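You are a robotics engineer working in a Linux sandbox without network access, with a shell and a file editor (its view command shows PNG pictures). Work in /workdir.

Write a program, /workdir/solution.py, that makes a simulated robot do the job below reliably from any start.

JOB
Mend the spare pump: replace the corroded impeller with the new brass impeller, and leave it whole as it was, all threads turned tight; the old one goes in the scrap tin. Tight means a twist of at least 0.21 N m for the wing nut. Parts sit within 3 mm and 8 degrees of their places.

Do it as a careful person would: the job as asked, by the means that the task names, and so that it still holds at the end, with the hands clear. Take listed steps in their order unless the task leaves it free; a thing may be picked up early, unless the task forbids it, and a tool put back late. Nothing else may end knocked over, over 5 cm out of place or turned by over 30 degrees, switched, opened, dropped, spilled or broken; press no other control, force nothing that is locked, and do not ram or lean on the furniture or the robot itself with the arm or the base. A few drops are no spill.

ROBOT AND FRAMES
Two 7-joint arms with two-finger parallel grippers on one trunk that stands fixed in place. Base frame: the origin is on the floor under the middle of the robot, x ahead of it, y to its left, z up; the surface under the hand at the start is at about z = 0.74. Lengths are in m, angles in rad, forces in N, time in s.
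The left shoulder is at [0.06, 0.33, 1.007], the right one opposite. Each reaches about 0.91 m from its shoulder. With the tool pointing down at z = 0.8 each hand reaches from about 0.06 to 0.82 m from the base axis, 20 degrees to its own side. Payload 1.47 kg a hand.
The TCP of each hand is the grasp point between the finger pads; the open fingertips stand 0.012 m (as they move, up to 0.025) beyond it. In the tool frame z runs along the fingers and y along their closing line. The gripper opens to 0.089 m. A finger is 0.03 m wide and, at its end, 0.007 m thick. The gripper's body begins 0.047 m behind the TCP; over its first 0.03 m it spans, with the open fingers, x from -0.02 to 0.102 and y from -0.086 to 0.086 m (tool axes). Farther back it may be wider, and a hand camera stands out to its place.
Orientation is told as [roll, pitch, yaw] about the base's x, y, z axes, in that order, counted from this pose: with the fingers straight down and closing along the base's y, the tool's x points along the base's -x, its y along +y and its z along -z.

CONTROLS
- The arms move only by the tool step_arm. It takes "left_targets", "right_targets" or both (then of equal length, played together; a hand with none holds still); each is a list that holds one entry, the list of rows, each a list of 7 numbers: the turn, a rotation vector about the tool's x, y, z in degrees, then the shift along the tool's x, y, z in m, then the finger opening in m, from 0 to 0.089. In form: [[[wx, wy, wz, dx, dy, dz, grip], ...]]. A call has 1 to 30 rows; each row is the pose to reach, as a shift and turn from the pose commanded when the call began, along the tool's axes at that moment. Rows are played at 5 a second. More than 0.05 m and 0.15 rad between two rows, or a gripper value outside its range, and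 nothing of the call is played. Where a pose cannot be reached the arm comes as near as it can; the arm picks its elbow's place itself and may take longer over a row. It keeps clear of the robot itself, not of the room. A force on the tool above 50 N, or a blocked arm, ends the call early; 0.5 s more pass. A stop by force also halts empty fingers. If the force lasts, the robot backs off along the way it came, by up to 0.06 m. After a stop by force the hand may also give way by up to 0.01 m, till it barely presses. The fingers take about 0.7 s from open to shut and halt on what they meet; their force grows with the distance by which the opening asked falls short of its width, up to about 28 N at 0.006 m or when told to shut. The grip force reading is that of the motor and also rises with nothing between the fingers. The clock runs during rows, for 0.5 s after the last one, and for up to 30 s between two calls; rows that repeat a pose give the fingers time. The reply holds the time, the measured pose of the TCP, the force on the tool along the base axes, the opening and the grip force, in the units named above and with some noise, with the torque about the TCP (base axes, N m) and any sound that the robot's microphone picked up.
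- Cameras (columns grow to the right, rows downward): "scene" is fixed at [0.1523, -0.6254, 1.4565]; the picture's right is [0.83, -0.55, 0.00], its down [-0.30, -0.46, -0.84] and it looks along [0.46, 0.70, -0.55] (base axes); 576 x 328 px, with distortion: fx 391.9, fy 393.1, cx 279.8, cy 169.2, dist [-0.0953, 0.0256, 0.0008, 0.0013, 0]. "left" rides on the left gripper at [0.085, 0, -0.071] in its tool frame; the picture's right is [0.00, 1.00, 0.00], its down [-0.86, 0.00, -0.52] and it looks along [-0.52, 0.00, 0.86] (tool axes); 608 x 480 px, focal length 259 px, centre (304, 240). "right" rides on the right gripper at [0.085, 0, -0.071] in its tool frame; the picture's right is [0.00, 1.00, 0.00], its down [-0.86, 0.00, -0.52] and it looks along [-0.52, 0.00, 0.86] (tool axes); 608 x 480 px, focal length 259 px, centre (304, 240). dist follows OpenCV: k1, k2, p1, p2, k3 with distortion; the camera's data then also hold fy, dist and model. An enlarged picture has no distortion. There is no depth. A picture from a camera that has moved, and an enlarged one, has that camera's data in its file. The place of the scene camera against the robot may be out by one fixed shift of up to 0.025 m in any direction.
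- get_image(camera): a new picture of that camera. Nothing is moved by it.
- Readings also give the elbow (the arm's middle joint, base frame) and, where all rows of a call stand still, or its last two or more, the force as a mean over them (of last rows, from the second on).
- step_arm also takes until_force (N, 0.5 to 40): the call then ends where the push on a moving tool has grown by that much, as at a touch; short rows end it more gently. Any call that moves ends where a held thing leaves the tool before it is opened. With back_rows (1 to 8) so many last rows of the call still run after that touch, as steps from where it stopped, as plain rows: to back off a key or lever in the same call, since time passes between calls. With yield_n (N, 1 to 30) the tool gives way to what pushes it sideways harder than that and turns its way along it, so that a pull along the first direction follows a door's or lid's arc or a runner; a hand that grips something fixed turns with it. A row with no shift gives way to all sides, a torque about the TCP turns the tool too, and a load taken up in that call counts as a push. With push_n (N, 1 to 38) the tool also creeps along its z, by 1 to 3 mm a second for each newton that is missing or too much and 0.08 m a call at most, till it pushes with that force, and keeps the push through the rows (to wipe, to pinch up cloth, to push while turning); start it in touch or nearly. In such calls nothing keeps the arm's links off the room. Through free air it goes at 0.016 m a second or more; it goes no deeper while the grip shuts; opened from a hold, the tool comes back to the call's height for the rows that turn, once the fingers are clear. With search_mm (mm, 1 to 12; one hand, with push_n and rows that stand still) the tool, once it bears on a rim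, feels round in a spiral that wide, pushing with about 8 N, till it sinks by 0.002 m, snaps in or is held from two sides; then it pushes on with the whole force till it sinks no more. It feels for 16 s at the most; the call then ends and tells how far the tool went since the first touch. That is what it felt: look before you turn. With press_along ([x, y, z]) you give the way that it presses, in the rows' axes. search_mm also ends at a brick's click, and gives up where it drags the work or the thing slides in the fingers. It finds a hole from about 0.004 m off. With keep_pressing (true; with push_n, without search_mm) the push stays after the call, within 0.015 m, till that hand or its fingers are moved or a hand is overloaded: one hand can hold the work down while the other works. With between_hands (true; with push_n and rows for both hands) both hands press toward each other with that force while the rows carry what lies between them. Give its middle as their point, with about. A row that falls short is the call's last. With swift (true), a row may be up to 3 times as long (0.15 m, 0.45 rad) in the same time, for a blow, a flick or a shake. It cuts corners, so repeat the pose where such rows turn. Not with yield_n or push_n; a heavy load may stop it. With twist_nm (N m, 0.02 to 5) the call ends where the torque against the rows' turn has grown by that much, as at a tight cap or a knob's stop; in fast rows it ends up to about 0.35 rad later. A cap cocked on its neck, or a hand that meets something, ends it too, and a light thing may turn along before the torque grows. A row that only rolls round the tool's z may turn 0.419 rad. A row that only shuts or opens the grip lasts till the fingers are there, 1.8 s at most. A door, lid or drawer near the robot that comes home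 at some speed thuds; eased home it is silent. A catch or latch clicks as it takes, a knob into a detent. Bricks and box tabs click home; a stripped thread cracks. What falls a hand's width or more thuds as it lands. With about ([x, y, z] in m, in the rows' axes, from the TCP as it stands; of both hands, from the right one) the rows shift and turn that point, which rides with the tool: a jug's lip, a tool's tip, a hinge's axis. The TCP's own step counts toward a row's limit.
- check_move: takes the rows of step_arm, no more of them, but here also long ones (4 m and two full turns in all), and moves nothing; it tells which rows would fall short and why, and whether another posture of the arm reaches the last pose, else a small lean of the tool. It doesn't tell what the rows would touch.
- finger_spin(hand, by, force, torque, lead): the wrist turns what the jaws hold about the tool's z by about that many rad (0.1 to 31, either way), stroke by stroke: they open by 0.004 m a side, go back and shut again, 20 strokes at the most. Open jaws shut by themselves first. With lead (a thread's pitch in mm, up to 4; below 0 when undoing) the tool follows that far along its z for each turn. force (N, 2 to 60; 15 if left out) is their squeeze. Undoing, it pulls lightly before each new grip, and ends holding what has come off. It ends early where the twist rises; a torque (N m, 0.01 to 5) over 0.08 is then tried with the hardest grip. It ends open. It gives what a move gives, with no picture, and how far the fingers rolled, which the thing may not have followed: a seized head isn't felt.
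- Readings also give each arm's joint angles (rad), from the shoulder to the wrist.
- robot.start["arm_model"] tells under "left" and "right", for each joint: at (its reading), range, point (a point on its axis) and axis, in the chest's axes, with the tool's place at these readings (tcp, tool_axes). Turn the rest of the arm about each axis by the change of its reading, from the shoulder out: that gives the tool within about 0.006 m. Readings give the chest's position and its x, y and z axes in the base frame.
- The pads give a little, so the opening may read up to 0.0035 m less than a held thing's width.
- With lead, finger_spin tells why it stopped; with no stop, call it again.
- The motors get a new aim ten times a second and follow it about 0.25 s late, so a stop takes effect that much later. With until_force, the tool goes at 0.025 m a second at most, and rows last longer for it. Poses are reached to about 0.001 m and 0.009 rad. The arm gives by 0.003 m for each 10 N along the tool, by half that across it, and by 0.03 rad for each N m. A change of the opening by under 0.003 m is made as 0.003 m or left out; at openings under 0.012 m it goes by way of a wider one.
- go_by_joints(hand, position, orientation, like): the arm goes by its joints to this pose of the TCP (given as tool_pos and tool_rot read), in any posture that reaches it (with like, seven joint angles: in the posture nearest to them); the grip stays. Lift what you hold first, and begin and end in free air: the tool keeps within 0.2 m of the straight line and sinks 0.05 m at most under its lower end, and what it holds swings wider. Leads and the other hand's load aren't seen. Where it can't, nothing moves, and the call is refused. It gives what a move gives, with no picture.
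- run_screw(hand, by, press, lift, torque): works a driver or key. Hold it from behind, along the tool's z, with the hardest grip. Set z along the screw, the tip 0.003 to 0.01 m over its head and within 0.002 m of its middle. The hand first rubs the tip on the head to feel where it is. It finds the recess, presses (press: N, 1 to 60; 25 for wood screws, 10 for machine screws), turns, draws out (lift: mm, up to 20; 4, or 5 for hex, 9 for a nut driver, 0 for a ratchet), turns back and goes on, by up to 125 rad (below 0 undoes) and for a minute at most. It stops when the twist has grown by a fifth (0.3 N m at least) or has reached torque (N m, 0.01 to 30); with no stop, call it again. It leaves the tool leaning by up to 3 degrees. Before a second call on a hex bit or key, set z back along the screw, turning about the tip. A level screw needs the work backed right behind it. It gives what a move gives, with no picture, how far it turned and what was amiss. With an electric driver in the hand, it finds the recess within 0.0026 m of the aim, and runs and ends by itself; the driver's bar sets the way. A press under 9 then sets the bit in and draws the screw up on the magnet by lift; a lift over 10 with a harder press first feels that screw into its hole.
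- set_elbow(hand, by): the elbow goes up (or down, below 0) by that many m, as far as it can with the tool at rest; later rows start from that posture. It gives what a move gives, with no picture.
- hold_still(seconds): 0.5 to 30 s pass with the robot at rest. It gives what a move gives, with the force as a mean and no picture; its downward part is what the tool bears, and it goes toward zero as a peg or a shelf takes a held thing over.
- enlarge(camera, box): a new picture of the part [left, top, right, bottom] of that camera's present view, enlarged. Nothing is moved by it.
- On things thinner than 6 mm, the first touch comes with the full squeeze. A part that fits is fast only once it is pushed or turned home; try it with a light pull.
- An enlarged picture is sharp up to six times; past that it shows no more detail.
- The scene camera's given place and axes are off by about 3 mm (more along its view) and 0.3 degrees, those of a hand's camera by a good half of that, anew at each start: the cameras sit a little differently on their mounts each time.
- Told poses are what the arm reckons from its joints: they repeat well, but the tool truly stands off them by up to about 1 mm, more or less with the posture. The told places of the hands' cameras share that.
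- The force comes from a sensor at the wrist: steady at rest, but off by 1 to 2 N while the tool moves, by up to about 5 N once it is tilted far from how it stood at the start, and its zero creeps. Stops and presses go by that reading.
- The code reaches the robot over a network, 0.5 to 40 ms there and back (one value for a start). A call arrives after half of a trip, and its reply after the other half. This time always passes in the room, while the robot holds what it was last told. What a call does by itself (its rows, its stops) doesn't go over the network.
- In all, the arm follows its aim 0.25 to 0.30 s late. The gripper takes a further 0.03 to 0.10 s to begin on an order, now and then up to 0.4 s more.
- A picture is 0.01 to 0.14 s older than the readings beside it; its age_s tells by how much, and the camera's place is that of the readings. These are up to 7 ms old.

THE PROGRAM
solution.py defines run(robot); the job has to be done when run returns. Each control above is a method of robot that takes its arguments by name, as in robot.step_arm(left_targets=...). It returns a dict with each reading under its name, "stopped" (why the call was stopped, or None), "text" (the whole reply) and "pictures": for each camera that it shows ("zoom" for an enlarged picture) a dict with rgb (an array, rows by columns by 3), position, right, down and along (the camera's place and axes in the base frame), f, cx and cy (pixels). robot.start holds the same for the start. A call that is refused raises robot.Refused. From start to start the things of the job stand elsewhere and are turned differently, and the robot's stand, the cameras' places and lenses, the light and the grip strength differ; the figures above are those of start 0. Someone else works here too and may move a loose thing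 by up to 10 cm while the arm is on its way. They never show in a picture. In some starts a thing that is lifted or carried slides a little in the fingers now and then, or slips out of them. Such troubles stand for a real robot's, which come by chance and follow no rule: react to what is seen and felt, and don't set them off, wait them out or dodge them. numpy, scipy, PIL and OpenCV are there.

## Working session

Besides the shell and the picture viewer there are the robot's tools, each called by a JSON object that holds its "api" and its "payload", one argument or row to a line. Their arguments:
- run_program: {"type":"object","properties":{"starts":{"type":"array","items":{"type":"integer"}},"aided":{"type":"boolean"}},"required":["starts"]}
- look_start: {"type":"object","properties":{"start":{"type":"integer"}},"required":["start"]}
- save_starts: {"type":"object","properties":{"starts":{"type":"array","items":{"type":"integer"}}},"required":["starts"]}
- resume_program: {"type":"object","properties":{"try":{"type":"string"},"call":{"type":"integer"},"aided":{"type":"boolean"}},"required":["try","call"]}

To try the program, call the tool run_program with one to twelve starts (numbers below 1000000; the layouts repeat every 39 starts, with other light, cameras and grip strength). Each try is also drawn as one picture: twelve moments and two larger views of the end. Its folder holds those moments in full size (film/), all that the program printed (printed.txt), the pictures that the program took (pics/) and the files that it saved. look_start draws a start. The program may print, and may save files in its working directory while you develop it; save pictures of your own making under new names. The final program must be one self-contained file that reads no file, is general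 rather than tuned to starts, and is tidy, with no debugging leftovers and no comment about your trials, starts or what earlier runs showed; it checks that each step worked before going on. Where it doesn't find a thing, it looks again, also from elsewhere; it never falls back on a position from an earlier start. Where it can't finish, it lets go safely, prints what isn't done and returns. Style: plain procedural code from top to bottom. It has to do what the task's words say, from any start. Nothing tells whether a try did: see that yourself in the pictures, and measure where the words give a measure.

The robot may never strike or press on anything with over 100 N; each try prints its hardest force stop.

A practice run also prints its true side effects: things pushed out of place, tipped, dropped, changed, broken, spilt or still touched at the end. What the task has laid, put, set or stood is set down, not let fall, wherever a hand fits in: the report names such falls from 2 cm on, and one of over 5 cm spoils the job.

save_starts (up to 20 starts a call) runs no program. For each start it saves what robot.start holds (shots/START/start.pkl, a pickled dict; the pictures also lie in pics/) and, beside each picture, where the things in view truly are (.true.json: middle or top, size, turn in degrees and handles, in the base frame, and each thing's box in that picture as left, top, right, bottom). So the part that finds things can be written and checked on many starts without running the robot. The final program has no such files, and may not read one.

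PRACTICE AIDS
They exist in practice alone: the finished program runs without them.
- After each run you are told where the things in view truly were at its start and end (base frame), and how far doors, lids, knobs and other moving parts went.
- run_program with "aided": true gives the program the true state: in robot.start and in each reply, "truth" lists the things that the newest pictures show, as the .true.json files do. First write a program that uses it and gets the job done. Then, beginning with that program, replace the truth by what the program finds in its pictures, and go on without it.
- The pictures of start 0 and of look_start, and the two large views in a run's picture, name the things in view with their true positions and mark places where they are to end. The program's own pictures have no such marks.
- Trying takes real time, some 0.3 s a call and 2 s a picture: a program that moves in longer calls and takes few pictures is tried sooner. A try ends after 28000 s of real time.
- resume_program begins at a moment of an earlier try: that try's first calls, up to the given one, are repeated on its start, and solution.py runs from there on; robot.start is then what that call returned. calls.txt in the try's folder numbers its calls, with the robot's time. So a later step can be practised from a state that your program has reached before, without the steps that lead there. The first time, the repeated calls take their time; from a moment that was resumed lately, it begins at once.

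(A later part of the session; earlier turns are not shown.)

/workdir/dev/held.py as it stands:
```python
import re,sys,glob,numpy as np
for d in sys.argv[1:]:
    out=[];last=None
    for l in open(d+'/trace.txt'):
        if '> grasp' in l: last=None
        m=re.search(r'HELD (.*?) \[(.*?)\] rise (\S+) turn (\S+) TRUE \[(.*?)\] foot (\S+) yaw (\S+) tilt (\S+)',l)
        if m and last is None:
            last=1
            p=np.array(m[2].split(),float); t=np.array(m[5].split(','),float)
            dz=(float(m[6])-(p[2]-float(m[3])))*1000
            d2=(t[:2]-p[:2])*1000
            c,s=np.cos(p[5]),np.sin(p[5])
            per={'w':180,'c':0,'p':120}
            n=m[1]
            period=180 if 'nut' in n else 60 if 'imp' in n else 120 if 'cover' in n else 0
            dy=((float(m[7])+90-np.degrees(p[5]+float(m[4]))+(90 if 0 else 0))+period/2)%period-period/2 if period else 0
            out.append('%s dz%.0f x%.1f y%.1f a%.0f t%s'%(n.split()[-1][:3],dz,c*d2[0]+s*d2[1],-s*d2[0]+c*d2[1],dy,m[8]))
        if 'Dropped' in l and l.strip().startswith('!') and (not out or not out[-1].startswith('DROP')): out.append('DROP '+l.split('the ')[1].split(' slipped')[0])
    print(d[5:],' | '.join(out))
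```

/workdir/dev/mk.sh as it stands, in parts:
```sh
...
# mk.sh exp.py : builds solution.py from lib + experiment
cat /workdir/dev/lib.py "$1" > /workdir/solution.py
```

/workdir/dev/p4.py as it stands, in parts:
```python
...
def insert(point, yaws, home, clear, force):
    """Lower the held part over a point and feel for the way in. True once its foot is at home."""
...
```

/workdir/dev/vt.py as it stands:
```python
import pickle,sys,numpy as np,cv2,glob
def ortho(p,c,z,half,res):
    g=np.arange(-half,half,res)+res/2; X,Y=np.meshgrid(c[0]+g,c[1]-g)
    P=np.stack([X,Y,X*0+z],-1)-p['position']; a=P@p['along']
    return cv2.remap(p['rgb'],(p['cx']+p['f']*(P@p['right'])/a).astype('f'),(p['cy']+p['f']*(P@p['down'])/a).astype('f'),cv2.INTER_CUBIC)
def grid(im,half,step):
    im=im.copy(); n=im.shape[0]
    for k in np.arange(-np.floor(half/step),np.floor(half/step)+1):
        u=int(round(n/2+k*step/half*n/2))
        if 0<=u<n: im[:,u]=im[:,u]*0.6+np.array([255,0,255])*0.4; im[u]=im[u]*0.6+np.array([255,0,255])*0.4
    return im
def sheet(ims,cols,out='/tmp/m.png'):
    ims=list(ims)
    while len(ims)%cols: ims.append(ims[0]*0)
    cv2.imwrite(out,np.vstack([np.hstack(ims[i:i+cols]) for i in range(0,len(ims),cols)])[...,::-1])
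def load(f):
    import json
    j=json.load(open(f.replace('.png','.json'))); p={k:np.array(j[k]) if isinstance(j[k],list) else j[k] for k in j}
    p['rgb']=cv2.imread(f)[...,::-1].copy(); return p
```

{"api": "run_program", "payload": {
  "starts": [0,1,2,3,4,7,8,9,11,12,14,18],
  "aided": true
}}

```text
start 0: the program ran to its end; ended at 656 s after 382 calls; force stops 0; side effects: none; picture: runs/022_start0/film.png
truly, at the start (base frame, m): brass impeller middle [0.506, -0.032, 0.754], turned 52.0 degrees; pump cover middle [0.668, 0.15, 0.886], turned -90.0 degrees; shaft cap middle [0.68, 0.15, 0.888], turned -90.0 degrees; wing nut middle [0.618, 0.15, 0.884], turned -90.0 degrees; wing nut middle [0.711, 0.096, 0.884], turned -90.0 degrees; wing nut middle [0.711, 0.204, 0.884], turned -90.0 degrees; scrap tin top [0.657, -0.209, 0.744], turned -59.0 degrees
truly, at the end (base frame, m): brass impeller middle [0.506, -0.032, 0.754], turned 52.0 degrees; pump cover middle [0.648, 0.202, 0.882], turned -149.0 degrees; shaft cap middle [0.656, 0.3, 0.749], turned 70.0 degrees; wing nut middle [0.474, 0.173, 0.747], turned 104.0 degrees
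first wing from 0.029 0.054 0.205 -> 0.025 0.056 z 0.152 tilt 35
first wing from -0.019 0.132 0.210 -> 0.101 0.097 z 0.008 tilt 90
first wing from 0.029 0.053 0.199 -> 0.100 0.011 z 0.008 tilt 120
  no way to pick
second win from -0.207 0.020 0.190 -> -0.207 0.019 z 0.011 tilt 0
second win from -0.062 -0.002 0.199 -> -0.131 -0.034 z 0.008 tilt 90
second win from -0.062 0.002 0.186 -> -0.148 -0.003 z 0.008 tilt 120
third wing from 0.031 -0.054 0.183 -> 0.030 -0.054 z 0.151 tilt 0
third wing from 0.028 -0.054 0.189 -> -0.035 -0.270 z 0.011 tilt 0
  missed
shaft cap from -0.043 0.011 0.210 -> -0.043 0.012 z 0.135 tilt 0
  missed
corroded i from -0.221 0.274 0.078 -> -0.227 0.272 z 0.015 tilt 0
corroded i from -0.001 0.002 0.206 -> -0.001 0.000 z 0.127 tilt 0
corroded i from 0.001 -0.000 0.199 -> 0.018 -0.030 z 0.142 tilt 108
corroded impeller trouble the left arm was stopped on its way: stopped in row 3 (left hand): the arm was b
cover from 0.001 -0.000 0.189 -> -0.033 0.052 z 0.143 tilt 28

start 1: the program ran to its end; ended at 612 s after 358 calls; force stops 0; side effects: none; picture: runs/022_start1/film.png
truly, at the start (base frame, m): brass impeller middle [0.715, -0.031, 0.754], turned -37.0 degrees; pump cover middle [0.668, 0.15, 0.886], turned -90.0 degrees; shaft cap middle [0.68, 0.15, 0.888], turned -90.0 degrees; wing nut middle [0.618, 0.15, 0.884], turned -90.0 degrees; wing nut middle [0.711, 0.096, 0.884], turned -90.0 degrees; wing nut middle [0.711, 0.204, 0.884], turned -90.0 degrees; scrap tin top [0.591, -0.211, 0.744], turned -65.0 degrees
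truly, at the end (base frame, m): brass impeller middle [0.715, -0.031, 0.754], turned -37.0 degrees; pump cover middle [0.466, 0.138, 0.76], turned -102.0 degrees; shaft cap middle [0.676, 0.175, 0.867], turned 83.0 degrees; wing nut middle [0.494, 0.414, 0.75], turned 25.0 degrees; wing nut middle [0.634, 0.408, 0.75], turned 80.0 degrees; corroded impeller middle [0.68, 0.15, 0.866], turned -90.0 degrees; scrap tin top [0.591, -0.211, 0.744], turned -65.0 degrees; scrap tin middle [0.591, -0.211, 0.757], turned -65.0 degrees
first wing from 0.031 0.054 0.193 -> 0.030 0.054 z 0.151 tilt 0
first wing from 0.030 0.053 0.183 -> 0.030 0.054 z 0.151 tilt 0
first wing from -0.059 0.196 0.076 -> -0.060 0.195 z 0.011 tilt 0
  missed
second win from -0.061 -0.001 0.183 -> -0.323 -0.136 z 0.008 tilt 90
second win from -0.065 0.001 0.187 -> -0.087 -0.006 z 0.011 tilt 4
  no way to pick
third wing from -0.178 0.252 0.210 -> -0.178 0.251 z 0.011 tilt 0
third wing from 0.030 -0.054 0.173 -> 0.030 -0.054 z 0.151 tilt 0
third wing from -0.109 0.150 0.210 -> -0.109 0.150 z 0.011 tilt 0
shaft cap from 0.002 -0.000 0.183 -> 0.003 0.031 z 0.134 tilt 69
  missed
corroded impeller trouble the fingers missed the corroded impeller
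cover from -0.213 -0.012 0.110 -> -0.223 -0.007 z 0.021 tilt 0
cover from -0.000 0.001 0.200 -> 0.000 -0.002 z 0.161 tilt 13

start 2: the program ran to its end; ended at 646 s after 393 calls; force stops 1, the hardest at 52 N; side effects: none; picture: runs/022_start2/film.png
truly, at the start (base frame, m): brass impeller middle [0.473, 0.235, 0.754], turned 75.0 degrees; pump cover middle [0.618, 0.2, 0.886], turned -90.0 degrees; wing nut middle [0.568, 0.2, 0.884], turned -90.0 degrees; wing nut middle [0.661, 0.146, 0.884], turned -90.0 degrees; wing nut middle [0.661, 0.254, 0.884], turned -90.0 degrees; scrap tin top [0.431, 0.055, 0.744], turned -71.0 degrees
truly, at the end (base frame, m): brass impeller middle [0.474, 0.234, 0.754], turned 77.0 degrees; pump cover middle [0.619, 0.205, 0.901], turned -92.0 degrees; wing nut middle [0.531, 0.184, 0.75], turned -137.0 degrees; wing nut middle [0.39, 0.27, 0.747], turned -172.0 degrees; wing nut middle [0.661, 0.254, 0.89], turned -47.0 degrees; corroded impeller middle [0.63, 0.2, 0.866], turned -90.0 degrees; scrap tin top [0.431, 0.055, 0.744], turned -71.0 degrees; scrap tin middle [0.431, 0.055, 0.757], turned -71.0 degrees
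first wing from -0.238 0.073 0.139 -> -0.238 0.073 z 0.012 tilt 0
first wing from 0.030 -0.052 0.175 -> -0.074 -0.363 z 0.009 tilt 90
first wing from -0.238 0.073 0.090 -> -0.197 0.032 z 0.009 tilt 90
second win from -0.127 0.091 0.210 -> -0.127 0.091 z 0.012 tilt 0
second win from 0.031 0.054 0.202 -> 0.031 0.055 z 0.152 tilt 0
second win from 0.031 0.054 0.173 -> 0.031 0.055 z 0.152 tilt 0
second wing nut trouble the second wing nut slipped out of the fingers
third wing from -0.063 0.000 0.206 -> -0.099 -0.015 z 0.012 tilt 0
  no way to pick
the cover slipped out of the fingers; trying again
the cover is no longer where it was seen; trying again
the cover is no longer where it was seen; trying again
the cover is no longer where it was seen; trying again
the cover is no longer where it was seen; trying again
the cover is no longer where it was seen; giving up
cover trouble the cover is no longer where it was seen
shaft cap trouble the left arm was stopped on its way: stopped in row 3 (left hand): the force on 
corroded impeller trouble the corroded impeller is nowhere to be seen
cover trouble the cover is nowhere to be seen

start 3: the program ran to its end; ended at 750 s after 438 calls; force stops 0; side effects: none; picture: runs/022_start3/film.png
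truly, at the start (base frame, m): brass impeller middle [0.496, 0.139, 0.754], turned -99.0 degrees; pump cover middle [0.618, 0.15, 0.886], turned -90.0 degrees; shaft cap middle [0.63, 0.15, 0.888], turned -90.0 degrees; wing nut middle [0.568, 0.15, 0.884], turned -90.0 degrees; wing nut middle [0.661, 0.096, 0.884], turned -90.0 degrees; wing nut middle [0.661, 0.204, 0.884], turned -90.0 degrees; scrap tin top [0.595, -0.03, 0.744], turned -12.0 degrees
truly, at the end (base frame, m): brass impeller middle [0.496, 0.139, 0.754], turned -99.0 degrees; pump cover middle [0.332, 0.093, 0.76], turned -126.0 degrees; shaft cap middle [0.409, 0.186, 0.749], turned 173.0 degrees; wing nut middle [0.537, 0.17, 0.747], turned 32.0 degrees; wing nut middle [0.671, 0.05, 0.75], turned -149.0 degrees; corroded impeller middle [0.332, 0.354, 0.754], turned -70.0 degrees; scrap tin top [0.595, -0.03, 0.744], turned -12.0 degrees; scrap tin middle [0.595, -0.03, 0.757], turned -12.0 degrees
first wing from 0.033 -0.055 0.208 -> 0.041 -0.100 z 0.010 tilt 0
  no way to pick
second win from 0.032 0.052 0.176 -> 0.031 0.054 z 0.150 tilt 0
second win from -0.053 0.149 0.210 -> -0.052 0.149 z 0.010 tilt 0
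second win from 0.033 0.053 0.172 -> 0.031 0.054 z 0.150 tilt 0
third wing from -0.064 0.001 0.183 -> -0.093 0.020 z 0.007 tilt 90
  no way to pick
shaft cap from 0.000 0.001 0.202 -> -0.000 -0.000 z 0.150 tilt 0
shaft cap from -0.132 0.020 0.210 -> -0.345 0.098 z 0.009 tilt 90
shaft cap from -0.000 0.001 0.197 -> 0.028 0.097 z 0.008 tilt 0
shaft cap from -0.088 0.013 0.210 -> -0.103 0.039 z 0.008 tilt 180
shaft cap from -0.023 0.003 0.210 -> -0.040 0.492 z 0.009 tilt 90
corroded i from -0.192 0.131 0.210 -> -0.219 0.107 z 0.021 tilt 13
corroded i from -0.298 0.204 0.071 -> -0.298 0.204 z 0.014 tilt 0
corroded i from 0.002 -0.001 0.207 -> -0.000 -0.000 z 0.126 tilt 0
corroded i from -0.298 0.204 0.143 -> -0.298 0.204 z 0.014 tilt 0
cover from -0.000 -0.002 0.194 -> -0.009 -0.010 z 0.146 tilt 0
cover from -0.000 -0.000 0.208 -> -0.008 -0.016 z 0.146 tilt 0

start 4: the program ran to its end; ended at 721 s after 424 calls; force stops 0; side effects: pump worn was dropped, not set down; picture: runs/022_start4/film.png
truly, at the start (base frame, m): brass impeller middle [0.638, -0.045, 0.754], turned 29.0 degrees; pump cover middle [0.668, 0.15, 0.886], turned -90.0 degrees; shaft cap middle [0.68, 0.15, 0.888], turned -90.0 degrees; wing nut middle [0.618, 0.15, 0.884], turned -90.0 degrees; wing nut middle [0.711, 0.096, 0.884], turned -90.0 degrees; wing nut middle [0.711, 0.204, 0.884], turned -90.0 degrees; scrap tin top [0.606, -0.191, 0.744], turned -107.0 degrees
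truly, at the end (base frame, m): 
first wing from 0.031 -0.054 0.202 -> 0.032 -0.053 z 0.150 tilt 0
first wing from 0.031 -0.054 0.186 -> 0.029 -0.051 z 0.151 tilt 24
first wing from -0.293 0.125 0.034 -> -0.289 0.127 z 0.010 tilt 0
  missed
second win from 0.032 0.054 0.191 -> -0.372 0.142 z 0.010 tilt 0
second win from 0.030 0.054 0.180 -> -0.045 0.053 z 0.013 tilt 90
  no way to pick
third wing from -0.062 0.001 0.199 -> -0.101 -0.086 z 0.010 tilt 180
third wing from -0.060 -0.000 0.181 -> -0.203 -0.094 z 0.007 tilt 90
third wing from -0.211 0.023 0.126 -> -0.258 0.082 z 0.010 tilt 0
shaft cap from -0.197 0.138 0.210 -> -0.196 0.138 z 0.016 tilt 0
shaft cap from 0.001 0.003 0.209 -> -0.029 -0.153 z 0.009 tilt 90
shaft cap from -0.273 0.191 0.146 -> -0.298 0.196 z 0.009 tilt 90
shaft cap from -0.273 0.191 0.139 -> -0.390 0.224 z 0.009 tilt 90
shaft cap from -0.273 0.191 0.081 -> -0.359 0.251 z 0.008 tilt 180
corroded impeller from [-0.243  0.263] 0.180 LOST
cover from [0.    0.001] 0.193 LOST

start 7: the program ran to its end; ended at 769 s after 471 calls; force stops 0; side effects: none; picture: runs/022_start7/film.png
truly, at the start (base frame, m): brass impeller middle [0.757, -0.055, 0.754], turned 91.0 degrees; pump cover middle [0.618, 0.1, 0.886], turned -90.0 degrees; shaft cap middle [0.63, 0.1, 0.888], turned -90.0 degrees; wing nut middle [0.568, 0.1, 0.884], turned -90.0 degrees; wing nut middle [0.661, 0.046, 0.884], turned -90.0 degrees; wing nut middle [0.661, 0.154, 0.884], turned -90.0 degrees; scrap tin top [0.486, -0.011, 0.744], turned 36.0 degrees; scrap tin middle [0.486, -0.011, 0.757], turned 36.0 degrees
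truly, at the end (base frame, m): brass impeller middle [0.757, -0.055, 0.754], turned 91.0 degrees; pump cover middle [0.347, 0.445, 0.76], turned -79.0 degrees; shaft cap middle [0.361, 0.237, 0.748], turned -179.0 degrees; wing nut middle [0.363, 0.317, 0.75], turned 0.0 degrees; wing nut middle [0.718, 0.056, 0.747], turned -53.0 degrees; wing nut middle [0.444, 0.364, 0.75], turned 24.0 degrees; corroded impeller middle [0.556, 0.346, 0.754], turned -54.0 degrees; scrap tin top [0.486, -0.011, 0.744], turned 36.0 degrees
first wing from 0.031 -0.056 0.191 -> 0.088 -0.044 z 0.008 tilt 90
  no way to pick
second win from -0.186 0.264 0.199 -> -0.186 0.263 z 0.011 tilt 0
second win from 0.031 0.053 0.185 -> 0.031 0.054 z 0.151 tilt 0
second win from 0.032 0.054 0.190 -> 0.031 0.054 z 0.151 tilt 0
third wing from -0.247 0.196 0.210 -> -0.248 0.196 z 0.011 tilt 0
third wing from -0.062 0.000 0.192 -> -0.062 -0.000 z 0.151 tilt 0
third wing from -0.268 0.218 0.141 -> -0.268 0.217 z 0.011 tilt 0
shaft cap from -0.238 0.076 0.210 -> -0.240 0.076 z 0.009 tilt 0
shaft cap from -0.000 -0.001 0.170 -> 0.000 -0.000 z 0.151 tilt 0
shaft cap from -0.249 0.079 0.210 -> -0.168 0.101 z 0.017 tilt 180
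shaft cap from -0.276 0.088 0.107 -> -0.285 0.083 z 0.009 tilt 0
  missed
corroded i from -0.074 0.246 0.068 -> -0.072 0.245 z 0.015 tilt 0
corroded i from -0.000 0.001 0.185 -> 0.000 -0.000 z 0.127 tilt 0
corroded i from 0.001 0.000 0.179 -> 0.000 -0.000 z 0.127 tilt 0
corroded i from -0.074 0.246 0.059 -> -0.083 0.254 z 0.015 tilt 0
cover from -0.284 0.342 0.112 -> -0.288 0.332 z 0.021 tilt 0
cover from 0.000 0.000 0.197 -> -0.016 0.009 z 0.147 tilt 0

start 8: the program ran to its end; ended at 713 s after 437 calls; force stops 0; side effects: none; picture: runs/022_start8/film.png
truly, at the start (base frame, m): brass impeller middle [0.464, 0.236, 0.754], turned 56.0 degrees; pump cover middle [0.618, 0.2, 0.886], turned -90.0 degrees; shaft cap middle [0.63, 0.2, 0.888], turned -90.0 degrees; wing nut middle [0.568, 0.2, 0.884], turned -90.0 degrees; wing nut middle [0.661, 0.146, 0.884], turned -90.0 degrees; wing nut middle [0.661, 0.254, 0.884], turned -90.0 degrees; scrap tin top [0.617, -0.03, 0.744], turned -151.0 degrees
truly, at the end (base frame, m): brass impeller middle [0.464, 0.236, 0.754], turned 56.0 degrees; pump cover middle [0.353, 0.503, 0.76], turned -73.0 degrees; shaft cap middle [0.57, 0.237, 0.754], turned -149.0 degrees; wing nut middle [0.569, 0.388, 0.75], turned 40.0 degrees; wing nut middle [0.387, 0.268, 0.75], turned -37.0 degrees; corroded impeller middle [0.554, 0.476, 0.754], turned -73.0 degrees; scrap tin top [0.617, -0.03, 0.744], turned -151.0 degrees
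first wing from -0.007 -0.036 0.210 -> -0.007 -0.036 z 0.145 tilt 0
first wing from -0.244 0.069 0.074 -> -0.244 0.068 z 0.011 tilt 0
first wing from -0.244 0.069 0.101 -> -0.244 0.070 z 0.011 tilt 0
second win from 0.031 0.054 0.183 -> 0.031 0.055 z 0.151 tilt 0
second win from -0.279 0.118 0.210 -> -0.284 0.083 z 0.008 tilt 90
second win from -0.234 0.109 0.210 -> -0.397 0.136 z 0.008 tilt 90
third wing from -0.062 0.001 0.204 -> -0.062 0.001 z 0.151 tilt 0
third wing from -0.056 0.193 0.065 -> -0.056 0.193 z 0.011 tilt 0
third wing from -0.056 0.193 0.123 -> -0.056 0.193 z 0.011 tilt 0
shaft cap from -0.062 0.038 0.210 -> -0.060 0.038 z 0.015 tilt 0
  no way to pick
corroded i from -0.002 -0.002 0.202 -> -0.001 -0.000 z 0.150 tilt 6
corroded i from 0.001 0.000 0.185 -> 0.000 0.001 z 0.127 tilt 0
corroded i from -0.002 -0.000 0.207 -> 0.000 0.001 z 0.127 tilt 0
corroded i from -0.000 -0.000 0.174 -> 0.000 -0.000 z 0.127 tilt 0
cover from -0.160 0.176 0.210 -> -0.166 0.166 z 0.021 tilt 0
cover from -0.001 0.001 0.199 -> -0.009 0.003 z 0.147 tilt 0

start 9: the program ran to its end; ended at 721 s after 434 calls; force stops 0; side effects: pump worn was dropped, not set down; picture: runs/022_start9/film.png
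truly, at the start (base frame, m): brass impeller middle [0.617, -0.002, 0.754], turned -3.0 degrees; pump cover middle [0.618, 0.15, 0.886], turned -90.0 degrees; shaft cap middle [0.63, 0.15, 0.888], turned -90.0 degrees; wing nut middle [0.568, 0.15, 0.884], turned -90.0 degrees; wing nut middle [0.661, 0.096, 0.884], turned -90.0 degrees; wing nut middle [0.661, 0.204, 0.884], turned -90.0 degrees; scrap tin top [0.57, -0.181, 0.744], turned -78.0 degrees; scrap tin middle [0.57, -0.181, 0.757], turned -78.0 degrees
truly, at the end (base frame, m): brass impeller middle [0.617, -0.002, 0.754], turned -3.0 degrees; pump cover middle [0.439, 0.065, 0.76], turned -113.0 degrees; shaft cap middle [0.431, 0.026, 0.756], turned 143.0 degrees; wing nut middle [0.348, 0.346, 0.75], turned 16.0 degrees; wing nut middle [0.394, 0.027, 0.747], turned -69.0 degrees; wing nut middle [0.842, 0.262, 0.747], turned 17.0 degrees; corroded impeller middle [0.41, 0.425, 0.754], turned 25.0 degrees; scrap tin top [0.57, -0.181, 0.744], turned -78.0 degrees; scrap tin middle [0.57, -0.181, 0.757], turned -78.0 degrees
first wing from -0.023 -0.036 0.210 -> -0.023 -0.037 z 0.144 tilt 0
  missed
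second win from -0.093 0.081 0.210 -> -0.092 0.080 z 0.010 tilt 0
second win from -0.050 0.072 0.210 -> 0.212 0.112 z 0.007 tilt 90
  no way to pick
third wing from -0.245 0.164 0.210 -> -0.245 0.164 z 0.010 tilt 0
third wing from -0.231 0.151 0.210 -> -0.231 0.148 z 0.010 tilt 0
third wing from -0.063 0.001 0.197 -> -0.062 0.000 z 0.150 tilt 0
shaft cap from -0.055 0.166 0.210 -> -0.055 0.166 z 0.008 tilt 0
shaft cap from -0.064 0.192 0.102 -> -0.063 0.191 z 0.008 tilt 0
shaft cap from -0.002 0.000 0.204 -> -0.343 -0.304 z 0.009 tilt 87
shaft cap from -0.030 0.089 0.210 -> -0.091 0.629 z 0.009 tilt 90
shaft cap from -0.064 0.192 0.197 -> -0.167 0.101 z 0.016 tilt 0
  missed
corroded i from 0.000 -0.002 0.192 -> 0.000 0.000 z 0.126 tilt 0
corroded i from -0.000 0.001 0.203 -> 0.000 0.001 z 0.149 tilt 3
corroded i from -0.220 0.274 0.050 -> -0.222 0.269 z 0.014 tilt 0
corroded i from -0.207 0.259 0.210 -> -0.208 0.256 z 0.014 tilt 0
cover from -0.178 -0.092 0.037 -> -0.189 -0.087 z 0.020 tilt 0
  missed
cover trouble the left arm was stopped on its way: stopped in row 1 (left hand): the held thin

start 11: the program ran to its end; ended at 704 s after 432 calls; force stops 1, the hardest at 50 N; side effects: none; picture: runs/022_start11/film.png
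truly, at the start (base frame, m): brass impeller middle [0.566, 0.229, 0.754], turned -136.0 degrees; pump cover middle [0.668, 0.2, 0.886], turned -90.0 degrees; wing nut middle [0.618, 0.2, 0.884], turned -90.0 degrees; wing nut middle [0.711, 0.146, 0.884], turned -90.0 degrees; wing nut middle [0.711, 0.254, 0.884], turned -90.0 degrees; scrap tin top [0.605, -0.025, 0.744], turned 172.0 degrees; scrap tin middle [0.605, -0.025, 0.757], turned 172.0 degrees
truly, at the end (base frame, m): brass impeller middle [0.566, 0.229, 0.754], turned -136.0 degrees; pump cover middle [0.663, 0.202, 0.897], turned -88.0 degrees; wing nut middle [0.477, 0.23, 0.747], turned -141.0 degrees; scrap tin top [0.605, -0.025, 0.744], turned 172.0 degrees; scrap tin middle [0.605, -0.025, 0.757], turned 172.0 degrees
first wing from 0.013 -0.046 0.210 -> 0.014 -0.047 z 0.145 tilt 0
first wing from -0.200 0.032 0.106 -> -0.199 0.033 z 0.011 tilt 0
first wing from 0.032 -0.054 0.206 -> 0.050 -0.242 z 0.008 tilt 90
second win from -0.031 0.148 0.210 -> -0.201 0.030 z 0.008 tilt 90
  no way to pick
third wing from -0.061 0.001 0.192 -> -0.060 0.000 z 0.151 tilt 0
third wing from -0.062 -0.001 0.185 -> -0.060 0.000 z 0.151 tilt 0
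third wing from -0.061 0.001 0.190 -> -0.060 0.000 z 0.151 tilt 0
third wing nut trouble the third wing nut slipped out of the fingers
the cover slipped out of the fingers; trying again
the cover slipped out of the fingers; trying again
the cover slipped out of the fingers; trying again
the cover slipped out of the fingers; trying again
the cover is nowhere to be seen; trying again
the cover is nowhere to be seen; giving up
cover trouble the cover is nowhere to be seen
shaft cap trouble the left arm was stopped on its way: stopped in row 3 (left hand): the force on 
corroded impeller trouble the corroded impeller is nowhere to be seen
cover trouble the cover is nowhere to be seen

start 12: the program ran to its end; ended at 603 s after 354 calls; force stops 0; side effects: pump worn was dropped, not set down; picture: runs/022_start12/film.png
truly, at the start (base frame, m): brass impeller middle [0.598, 0.413, 0.754], turned -134.0 degrees; pump cover middle [0.618, 0.25, 0.886], turned -90.0 degrees; shaft cap middle [0.63, 0.25, 0.888], turned -90.0 degrees; wing nut middle [0.568, 0.25, 0.884], turned -90.0 degrees; wing nut middle [0.661, 0.196, 0.884], turned -90.0 degrees; wing nut middle [0.661, 0.304, 0.884], turned -90.0 degrees; scrap tin top [0.618, -0.059, 0.744], turned -102.0 degrees
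truly, at the end (base frame, m): brass impeller middle [0.598, 0.413, 0.754], turned -134.0 degrees; pump cover middle [0.392, 0.397, 0.76], turned -91.0 degrees; shaft cap middle [0.495, 0.456, 0.748], turned 93.0 degrees; wing nut middle [0.766, 0.148, 0.747], turned 51.0 degrees; wing nut middle [0.43, 0.408, 0.758], turned -102.0 degrees; corroded impeller middle [0.444, 0.482, 0.759], turned 23.0 degrees; scrap tin top [0.618, -0.059, 0.744], turned -102.0 degrees
first wing nut trouble the first wing nut slipped out of the fingers
second wing nut trouble the second wing nut slipped out of the fingers
third wing from 0.030 -0.056 0.172 -> -0.131 0.196 z 0.010 tilt 0
third wing from 0.032 -0.055 0.173 -> 0.030 -0.054 z 0.150 tilt 0
third wing from 0.030 -0.056 0.173 -> 0.103 -0.086 z 0.007 tilt 90
third wing nut trouble the third wing nut slipped out of the fingers
shaft cap from -0.109 0.170 0.039 -> -0.109 0.171 z 0.008 tilt 0
shaft cap from -0.109 0.170 0.077 -> -0.130 0.168 z 0.009 tilt 90
shaft cap from 0.002 0.001 0.207 -> 0.141 0.077 z 0.008 tilt 0
shaft cap from -0.000 -0.001 0.185 -> -0.001 0.000 z 0.150 tilt 0
shaft cap from -0.109 0.170 0.046 -> -0.097 0.171 z 0.008 tilt 0
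  missed
corroded i from -0.001 0.001 0.193 -> -0.001 0.000 z 0.126 tilt 0
corroded i from -0.193 0.238 0.210 -> -0.197 0.222 z 0.020 tilt 11
corroded impeller trouble the corroded impeller slipped out of the fingers
cover trouble the fingers missed the cover

start 14: the program ran to its end; ended at 663 s after 406 calls; force stops 2, the hardest at 50 N; side effects: none; picture: runs/022_start14/film.png
truly, at the start (base frame, m): brass impeller middle [0.507, -0.074, 0.754], turned 123.0 degrees; pump cover middle [0.618, 0.1, 0.886], turned -90.0 degrees; wing nut middle [0.568, 0.1, 0.884], turned -90.0 degrees; wing nut middle [0.661, 0.046, 0.884], turned -90.0 degrees; wing nut middle [0.661, 0.154, 0.884], turned -90.0 degrees; scrap tin top [0.737, -0.251, 0.744], turned -55.0 degrees
truly, at the end (base frame, m): brass impeller middle [0.507, -0.074, 0.754], turned 123.0 degrees; pump cover middle [0.616, 0.093, 0.901], turned -86.0 degrees; wing nut middle [0.428, 0.118, 0.75], turned -26.0 degrees; wing nut middle [0.661, 0.046, 0.89], turned -28.0 degrees; scrap tin top [0.737, -0.251, 0.744], turned -55.0 degrees; scrap tin middle [0.737, -0.251, 0.757], turned -55.0 degrees
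first wing from 0.032 0.053 0.190 -> 0.142 -0.007 z 0.007 tilt 90
  no way to pick
second win from -0.207 0.020 0.129 -> -0.207 0.020 z 0.010 tilt 0
second win from -0.207 0.020 0.120 -> -0.207 0.020 z 0.010 tilt 0
second win from -0.062 0.001 0.197 -> -0.062 0.004 z 0.151 tilt 27
third wing from 0.031 -0.054 0.206 -> 0.030 -0.054 z 0.150 tilt 0
third wing from -0.115 0.252 0.071 -> -0.115 0.252 z 0.010 tilt 0
third wing from 0.031 -0.054 0.185 -> 0.030 -0.054 z 0.150 tilt 0
third wing nut trouble the left arm was stopped on its way: stopped in row 2 (left hand): the force on 
the cover is stuck; trying again
the cover is stuck; trying again
the cover is stuck; trying again
the cover slipped out of the fingers; trying again
the cover is stuck; trying again
the cover is stuck; giving up
cover trouble the cover is stuck
shaft cap trouble the left arm was stopped on its way: stopped in row 3 (left hand): the force on 
corroded impeller trouble the corroded impeller is nowhere to be seen
cover trouble the cover is nowhere to be seen

start 18: the program ran to its end; ended at 613 s after 354 calls; force stops 0; side effects: none; picture: runs/022_start18/film.png
truly, at the start (base frame, m): brass impeller middle [0.649, 0.207, 0.754], turned 97.0 degrees; pump cover middle [0.618, 0.05, 0.886], turned -90.0 degrees; shaft cap middle [0.63, 0.05, 0.888], turned -90.0 degrees; wing nut middle [0.568, 0.05, 0.884], turned -90.0 degrees; wing nut middle [0.661, -0.004, 0.884], turned -90.0 degrees; wing nut middle [0.661, 0.104, 0.884], turned -90.0 degrees; scrap tin top [0.562, -0.191, 0.744], turned -57.0 degrees; scrap tin middle [0.562, -0.191, 0.757], turned -57.0 degrees
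truly, at the end (base frame, m): pump cover middle [0.533, 0.401, 0.76], turned -55.0 degrees; shaft cap middle [0.624, 0.076, 0.867], turned -87.0 degrees; wing nut middle [0.362, 0.268, 0.747], turned 1.0 degrees; wing nut middle [0.444, 0.313, 0.75], turned 48.0 degrees; wing nut middle [0.328, 0.207, 0.75], turned -36.0 degrees; corroded impeller middle [0.63, 0.05, 0.866], turned -90.0 degrees; scrap tin top [0.562, -0.191, 0.744], turned -57.0 degrees; spare pump leaflet middle [0.861, 0.438, 0.873], turned -98.0 degrees; scrap tin middle [0.562, -0.191, 0.757], turned -57.0 degrees
first wing from 0.031 0.051 0.182 -> 0.032 0.054 z 0.150 tilt 0
first wing from 0.032 0.054 0.208 -> 0.032 0.054 z 0.150 tilt 0
first wing from 0.033 0.052 0.171 -> 0.036 0.051 z 0.151 tilt 33
second win from -0.060 -0.001 0.190 -> -0.061 -0.000 z 0.150 tilt 0
second win from -0.267 0.218 0.088 -> -0.267 0.218 z 0.010 tilt 0
second win from -0.061 0.000 0.171 -> -0.051 0.012 z 0.141 tilt 90
third wing from -0.185 0.264 0.130 -> -0.267 0.218 z 0.007 tilt 90
  no way to pick
shaft cap from -0.000 0.001 0.191 -> -0.005 0.026 z 0.127 tilt 50
  missed
corroded impeller trouble the fingers missed the corroded impeller
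cover from -0.000 -0.000 0.192 -> -0.001 0.002 z 0.162 tilt 8
cover from -0.094 0.340 0.210 -> -0.097 0.329 z 0.020 tilt 0
```

```bash
cd /workdir && grep -n -B5 "! .* Dropped" runs/022_start12/trace.txt | grep -E "#[0-9]+ t|Dropped|HELD" | cut -c1-175 | head -40; grep -n "slipped" runs/022_start12/printed.txt | head; grep -c . runs/022_start12/trace.txt
```

```text
68-  #50 t116 l n8  p 0.6612 0.3024 0.8935 l -0.001 0.000 y 4.482 F 1.2 -0.4 -4.6 Mz 0.00 w 0.0040 q 0.5 -0.7 1.16 
69-  #51 t120 l n11  p 0.6613 0.3029 0.8929 l 0.001 -0.002 y 7.621 F 0.0 -0.3 -0.3 Mz -0.01 w 0.0040 q 0.1 -0.1 -1.79 
70-  #52 t122 l n8  p 0.6614 0.3029 0.8952 l 0.002 -0.002 y -1.797 F 0.2 0.0 -0.5 Mz 0.00 w 0.0040 q 0.5 -0.7 1.17 
72-   #53 t124 l n16 {'until_force': 8.0} p 0.6613 0.3030 0.9135 l 0.001 -0.003 y 4.484 F 0.0 -0.3 -0.1 Mz 0.00 w 0.0000 q 0.5 -0.7 1.18 STOP 7: the held thing left the tool; 
73:   ! lift Dropped the first wing nut slipped out of the fingers
74:  ! unscrew Dropped the first wing nut slipped out of the fingers
1:first wing nut trouble the first wing nut slipped out of the fingers
2:second wing nut trouble the second wing nut slipped out of the fingers
6:third wing nut trouble the third wing nut slipped out of the fingers
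15:corroded impeller trouble the corroded impeller slipped out of the fingers
459
```

```bash
cd /workdir && cat > dev/dl.py <<'E'
import sys; sys.path.insert(0,'/workdir/dev')
from vt import *
def entries(pattern='runs/022*/log.pkl'):
    out=[]
    for f in sorted(glob.glob('/workdir/'+pattern)):
        for k,e in enumerate(pickle.load(open(f,'rb'))): e['id']=f.split('start')[-1].split('/')[0]+':%d'%k; out.append(e)
    return out
def ortho2(p,c,z,half,res,ang=0.0):
    g=np.arange(-half,half,res)+res/2; U,V=np.meshgrid(g,-g)
    X=c[0]+U*np.cos(ang)-V*np.sin(ang); Y=c[1]+U*np.sin(ang)+V*np.cos(ang)
    P=np.stack([X,Y,X*0+z],-1)-p['position']; a=P@p['along']
    return cv2.remap(p['rgb'],(p['cx']+p['f']*(P@p['right'])/a).astype('f'),(p['cy']+p['f']*(P@p['down'])/a).astype('f'),cv2.INTER_CUBIC)
def tile(e,half,n=200,turn=True):
    t=e['truth']; c=np.array(t['centre']); im=ortho2(e['zoom'] or e['wide'],c,c[2],half,2*half/n,np.radians(t['yaw'])*turn)[:n,:n].copy()
    cv2.putText(im,'%s t%d z%.3f'%(e['id'],t['tilt'],c[2]-e['table']),(2,12),0,.42,(255,0,255),1); return im
E
cat > /tmp/a.py <<'E'
import sys; sys.path.insert(0,'dev')
from dl import *
E=[e for e in entries() if 'nut' in e['name'] and (e['truth']['tilt']>10 or (apart:=np.hypot(*(np.array(e['truth']['centre'])-e['pump'][:3])[:2]))<.12 and abs(apart-.062)>.003)]
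print(len(E)); sheet([tile(e,.025) for e in E],7)
E
python3 /tmp/a.py
```

```text
30
```

View /tmp/m.png

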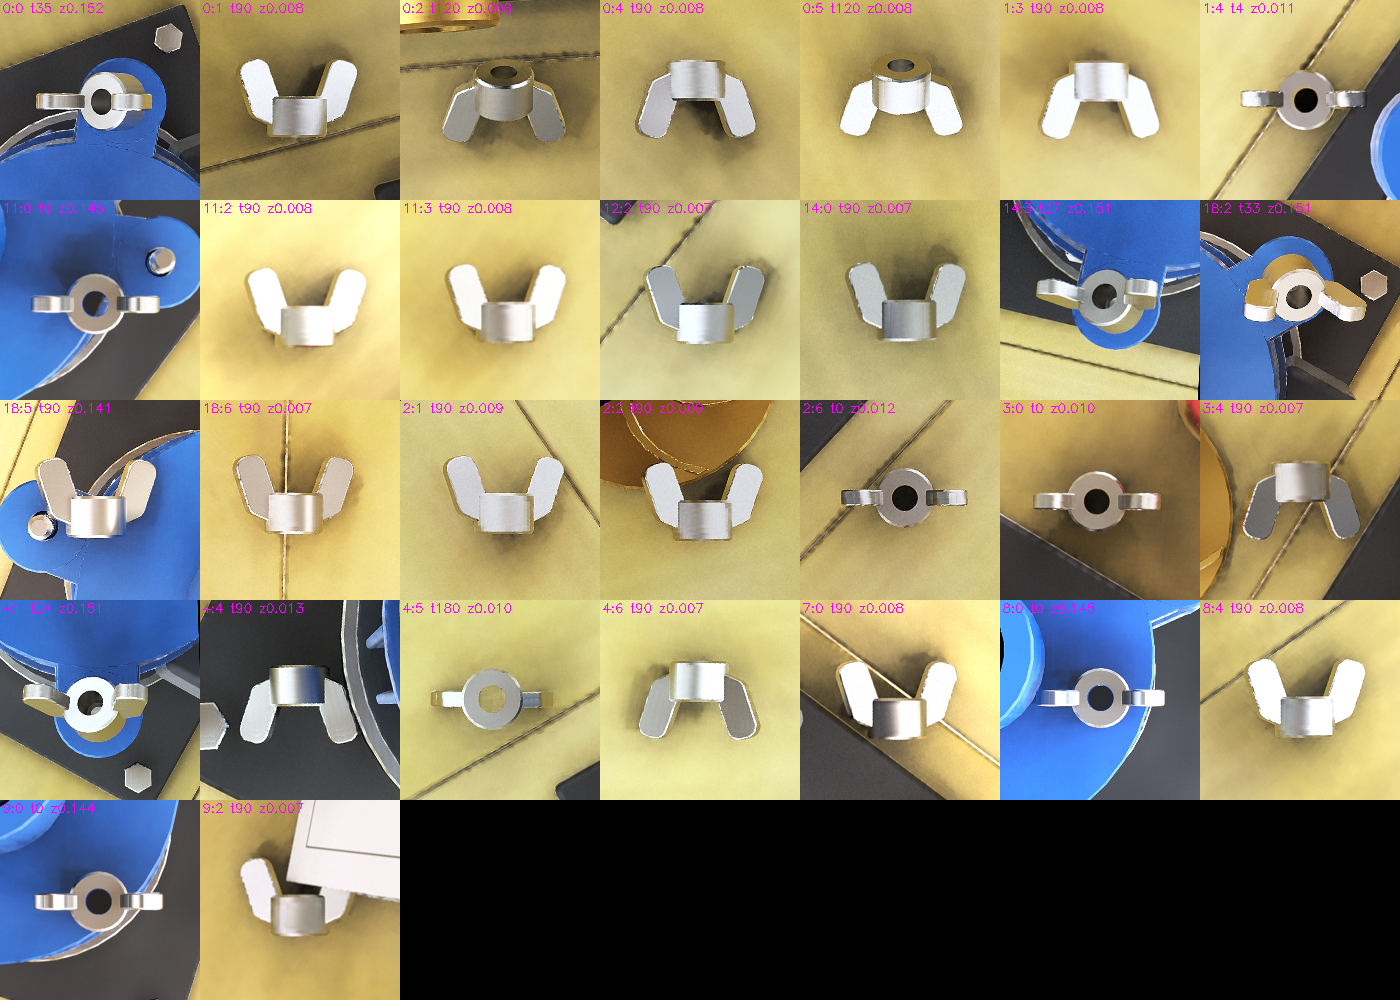

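```bash
cd /workdir && cat > /tmp/a.py <<'E'
import sys; sys.path.insert(0,'dev')
from dl import *
E=[e for e in entries() if 'cap' in e['name']]
F=[e for e in entries() if ('imp' in e['name'] or 'cover' in e['name']) and (e['truth']['tilt']>0 or e['truth']['centre'][2]>.88)]
print(len(E),len(F)); sheet([tile(e,.02) for e in E]+[tile(e,.055 if 'imp' in e['name'] else .09) for e in F],8)
E
python3 /tmp/a.py; python3 dev/held.py runs/019* runs/021* | cut -c1-220 | head -60; grep -n -B4 "held thing left" runs/022_start12/trace.txt | cut -c1-150 | sed -n 7,30p
```

```text
28 12
019_start0 nut dz1 x-0.3 y0.2 a-90 t0 | nut dz1 x-0.2 y-0.1 a90 t0 | nut dz1 x0.2 y0.0 a90 t0 | cov dz0 x1.8 y-12.4 a60 t0 | cap dz1 x-0.9 y-0.3 a0 t0 | imp dz1 x-1.0 y0.6 a-0 t0 | imp dz1 x-0.7 y0.1 a1 t0 | imp dz1 x1.0
019_start11 nut dz1 x0.0 y0.9 a-90 t0 | nut dz-0 x0.1 y0.9 a-90 t0 | nut dz1 x-1.2 y0.2 a-90 t0 | cov dz1 x-1.1 y-11.5 a60 t0 | cap dz2 x0.3 y0.7 a0 t0 | imp dz1 x-1.1 y0.9 a0 t0 | imp dz1 x-1.3 y-0.4 a0 t0 | imp dz0 x-0
019_start13 nut dz-2 x-0.7 y1.3 a-89 t0 | nut dz2 x-0.0 y0.7 a-89 t0 | nut dz1 x-0.6 y1.5 a-90 t0 | cov dz1 x0.1 y-11.5 a-60 t0 | cap dz2 x-0.8 y0.5 a0 t0 | imp dz2 x-1.1 y1.0 a-1 t0 | imp dz2 x0.6 y-0.1 a1 t0 | imp dz-5
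019_start16 nut dz1 x-0.6 y-0.3 a90 t1 | nut dz-1 x-0.6 y-0.1 a-89 t1 | nut dz0 x0.1 y0.0 a-90 t0 | cov dz1 x2.6 y-11.7 a-58 t0 | cap dz3 x0.2 y0.1 a0 t0 | imp dz-2 x-0.4 y-0.1 a8 t0 | imp dz-4 x-2.5 y1.3 a-8 t1 | imp dz
019_start2 nut dz0 x0.1 y-0.4 a-90 t0 | nut dz-1 x-0.7 y-0.2 a-90 t1 | nut dz1 x0.2 y0.0 a-90 t0
019_start20 nut dz0 x1.4 y0.1 a-90 t0 | nut dz1 x0.3 y-0.5 a90 t0 | nut dz1 x0.2 y0.1 a-90 t0 | cov dz2 x4.5 y-12.6 a-60 t0 | cap dz1 x1.4 y0.7 a0 t0 | imp dz1 x1.9 y1.0 a1 t0 | imp dz1 x-0.3 y1.2 a1 t0 | imp dz1 x-0.1 y
019_start23 nut dz1 x-1.1 y-0.8 a-90 t0 | nut dz0 x-0.1 y-0.0 a-90 t0 | nut dz0 x-0.3 y-0.4 a-90 t0 | cov dz1 x3.8 y-12.4 a60 t0 | cap dz1 x0.6 y-0.0 a0 t0 | imp dz-0 x0.0 y-1.0 a0 t0
019_start3 nut dz0 x-0.3 y-0.7 a-90 t0 | nut dz0 x-0.4 y-0.5 a-90 t0 | nut dz0 x-0.2 y-0.7 a-90 t0 | cov dz0 x2.2 y-12.7 a60 t0 | cap dz0 x0.9 y-0.6 a0 t1 | imp dz0 x-0.6 y-0.5 a1 t0 | imp dz-1 x1.7 y-0.3 a1 t0 | imp dz-
019_start31 nut dz0 x0.1 y0.8 a89 t1 | nut dz1 x0.2 y0.2 a90 t0 | nut dz2 x-0.7 y0.4 a90 t0 | cov dz1 x1.8 y-11.3 a60 t0 | cap dz1 x-1.1 y0.1 a0 t0 | imp dz1 x-0.2 y0.4 a-6 t0 | DROP corroded impeller | imp dz-0 x-1.0 y0
019_start37 nut dz-0 x0.7 y0.3 a90 t0 | nut dz3 x2.2 y0.7 a-90 t1 | nut dz1 x0.4 y0.7 a-90 t0 | cov dz-5 x0.9 y-11.8 a-55 t1 | cap dz2 x-0.4 y0.5 a0 t0 | imp dz1 x-0.3 y0.7 a0 t0 | imp dz2 x-0.4 y0.4 a1 t0
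019_start6 nut dz1 x0.2 y0.0 a-90 t0 | nut dz-1 x0.2 y-0.3 a-90 t1 | nut dz1 x-0.1 y0.6 a-90 t1 | cov dz-2 x2.1 y-12.0 a-58 t0 | cap dz2 x-0.0 y0.8 a0 t0 | DROP corroded impeller
019_start7 nut dz1 x-0.1 y-0.0 a-90 t0 | nut dz-0 x-0.4 y0.5 a-90 t0 | nut dz0 x0.4 y1.0 a90 t0 | cov dz0 x3.7 y-12.1 a59 t0 | cap dz1 x1.0 y0.2 a0 t1 | imp dz-0 x0.0 y0.3 a-10 t0 | imp dz0 x-1.5 y-0.5 a-2 t0 | imp dz1 x
021_start10 nut dz1 x0.5 y-0.2 a-90 t0 | nut dz-0 x-0.0 y0.0 a90 t0 | nut dz1 x-0.5 y-0.6 a90 t0 | cov dz1 x5.3 y-11.4 a60 t0 | cap dz1 x0.2 y-0.4 a0 t0 | imp dz1 x1.0 y0.2 a0 t0 | imp dz0 x0.5 y0.1 a0 t0 | cap dz1 x1.1 
021_start11 nut dz1 x-0.3 y1.0 a-90 t0 | nut dz1 x-0.6 y0.3 a-90 t0 | nut dz1 x0.1 y0.9 a-90 t0 | cov dz0 x3.1 y-10.0 a-60 t0 | cap dz1 x-1.4 y0.5 a0 t0 | imp dz0 x-1.1 y0.1 a1 t0 | imp dz1 x9.1 y0.7 a0 t0 | imp dz2 x-1.
021_start15 nut dz1 x0.9 y-0.1 a-90 t0 | nut dz-1 x0.9 y-0.4 a-89 t0 | nut dz1 x0.7 y0.0 a90 t0 | cov dz1 x5.4 y-11.1 a-60 t0 | cap dz1 x0.2 y-0.6 a0 t0 | imp dz1 x-0.5 y-0.3 a1 t0 | imp dz-0 x1.1 y0.3 a-0 t0 | imp dz-3 
021_start16 DROP first wing nut
021_start2 nut dz2 x-0.2 y-0.1 a-90 t0 | nut dz1 x-1.0 y0.1 a-90 t0 | nut dz2 x-0.4 y-0.3 a-90 t0 | cov dz1 x3.9 y-11.1 a-60 t0 | cap dz2 x-0.7 y0.1 a0 t1 | imp dz2 x-0.8 y-0.4 a-0 t0 | imp dz2 x-1.5 y-0.5 a1 t0 | cap dz
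021_start23 nut dz0 x-0.1 y0.2 a90 t0 | nut dz1 x0.2 y-0.0 a-90 t0 | nut dz-0 x0.6 y-0.3 a90 t0 | cov dz1 x5.8 y-10.8 a60 t0 | cap dz1 x0.5 y-0.5 a0 t0 | imp dz0 x-0.1 y0.3 a0 t0 | imp dz-1 x-10.0 y0.5 a-8 t0 | imp dz1 x
021_start31 nut dz1 x0.3 y0.2 a89 t0 | nut dz1 x0.6 y0.3 a-90 t0 | nut dz-1 x0.6 y0.2 a-90 t1 | cov dz1 x3.5 y-9.9 a-60 t0 | cap dz2 x-0.7 y0.7 a0 t0 | imp dz1 x-1.1 y-0.1 a-0 t0 | imp dz-1 x-0.7 y0.2 a0 t0 | imp dz-0 x-
021_start37 nut dz1 x0.7 y0.4 a90 t0 | nut dz1 x0.7 y0.6 a90 t0 | nut dz1 x-0.1 y0.0 a90 t0 | cov dz0 x4.9 y-10.5 a-60 t0 | cap dz1 x0.1 y0.6 a0 t1 | imp dz-6 x-1.0 y0.7 a0 t0 | imp dz1 x-0.7 y0.4 a0 t0 | imp dz0 x7.6 y0
021_start4 nut dz0 x0.0 y-0.1 a90 t0 | nut dz-0 x-0.5 y-0.1 a90 t0 | nut dz0 x1.0 y0.1 a-90 t0 | cov dz1 x5.1 y-10.4 a-60 t0 | cap dz1 x-1.2 y0.2 a0 t0 | imp dz-0 x-1.1 y0.4 a1 t0 | imp dz-1 x0.8 y0.4 a0 t0 | imp dz-0 x-
021_start6 nut dz-0 x0.3 y0.5 a-90 t1 | nut dz1 x0.0 y-0.4 a-90 t0 | nut dz1 x0.6 y-0.3 a90 t0 | cov dz2 x6.2 y-10.4 a-60 t0 | cap dz1 x-1.1 y0.6 a0 t0 | imp dz1 x-0.6 y0.1 a-0 t0 | imp dz0 x-0.4 y0.5 a-1 t0 | cap dz1 x-
021_start8 nut dz1 x-0.0 y0.1 a90 t0 | nut dz1 x-0.4 y-0.0 a90 t0 | nut dz1 x-0.3 y-0.1 a90 t0 | cov dz0 x5.2 y-11.4 a60 t0 | cap dz2 x-0.6 y0.2 a0 t0 | imp dz1 x-0.2 y0.5 a0 t0 | imp dz2 x0.8 y0.3 a0 t0 | cap dz1 x0.7 y
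021_start9 nut dz1 x0.3 y-0.4 a90 t0 | nut dz0 x-0.0 y0.1 a89 t0 | nut dz1 x-0.3 y-0.9 a90 t0 | cov dz-0 x6.5 y-10.2 a60 t0 | cap dz2 x-1.2 y-0.2 a0 t0 | imp dz1 x-0.6 y-0.7 a1 t0 | imp dz-0 x2.5 y-0.3 a-0 t0 | imp dz-0 
121-   #92 t219 l n16 {'until_force': 8.0} p 0.5684 0.2492 0.9403 l -0.005 -0.002 y 4.365 F 0.0 -0.6 -0.1 Mz 0.01 w 0.0040 q 0.8 -0.6 1.29 
122-  < lift True
123- > fetch second wing nut
124- #93 t220 l n1  p 0.5682 0.2491 0.9494 l -0.005 -0.002 y 4.365 F 0.1 -0.4 -0.1 Mz 0.01 w 0.0040 q 0.8 -0.6 1.29 
125: #94 t222 l n9  p 0.4814 0.4982 0.9491 l -0.004 -0.003 y 3.258 F 0.1 -0.5 -0.2 Mz 0.00 w 0.0000 q 0.5 -0.8 -0.21 STOP 9: the held thing left the t
--
222- #178 t368 l n6  p 0.7343 0.1642 0.7782 l 0.095 0.056 y 2.154 F 0.0 -0.7 0.2 Mz 0.00 w 0.0460 q 0.4 -0.4 -0.82 
223- #179 t371 l n12 {'until_force': 4.0} p 0.7342 0.1648 0.7433 l 0.102 0.070 y 2.154 F -0.1 -0.8 0.3 Mz 0.00 w 0.0460 q 0.4 -0.4 -0.81 
224- #180 t372 l n1  p 0.7362 0.1648 0.7485 l 0.106 0.062 y 2.156 F 0.6 0.2 5.5 Mz -0.01 w 0.0164 q 0.4 -0.4 -0.81 
225- #181 t375 l n11 {'until_force': 15.0} p 0.7341 0.1648 0.7732 l 0.104 0.060 y 2.156 F 0.1 -0.6 0.1 Mz 0.00 w 0.0064 q 0.4 -0.4 -0.81 
226: #182 t375 l n6  p 0.7340 0.1648 0.7732 l 0.104 0.060 y 2.156 F 0.1 -0.5 0.0 Mz 0.00 w 0.0000 q 0.4 -0.4 -0.81 STOP 1: the held thing left the too
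--
423- #331 t572 l n6  p 0.4345 0.4724 0.7864 l 0.001 0.003 y 5.037 F 0.3 -0.7 0.4 Mz 0.01 w 0.0360 q 1.0 -1.3 1.23 
424- #332 t575 l n12 {'until_force': 4.0} p 0.4349 0.4722 0.7589 l 0.000 -0.000 y 5.037 F 0.0 -0.9 1.4 Mz 0.00 w 0.0360 q 0.8 -1.1 1.13 STOP 12: touch
425- #333 t576 l n1  p 0.4351 0.4724 0.7596 l 0.001 -0.002 y 5.037 F 0.6 0.0 3.1 Mz 0.00 w 0.0196 q 0.8 -1.1 1.13 
426- #334 t579 l n11 {'until_force': 15.0} p 0.4350 0.4723 0.7887 l 0.000 -0.000 y 5.037 F 0.3 -0.6 -1.8 Mz 0.00 w 0.0196 q 1.0 -1.4 1.25 
427: #335 t580 l n5  p 0.4350 0.4722 0.9120 l 0.003 -0.004 y 5.037 F -0.2 -0.7 0.0 Mz 0.01 w 0.0000 q 1.6 -2.1 1.18 STOP 4: the held thing left the to
```

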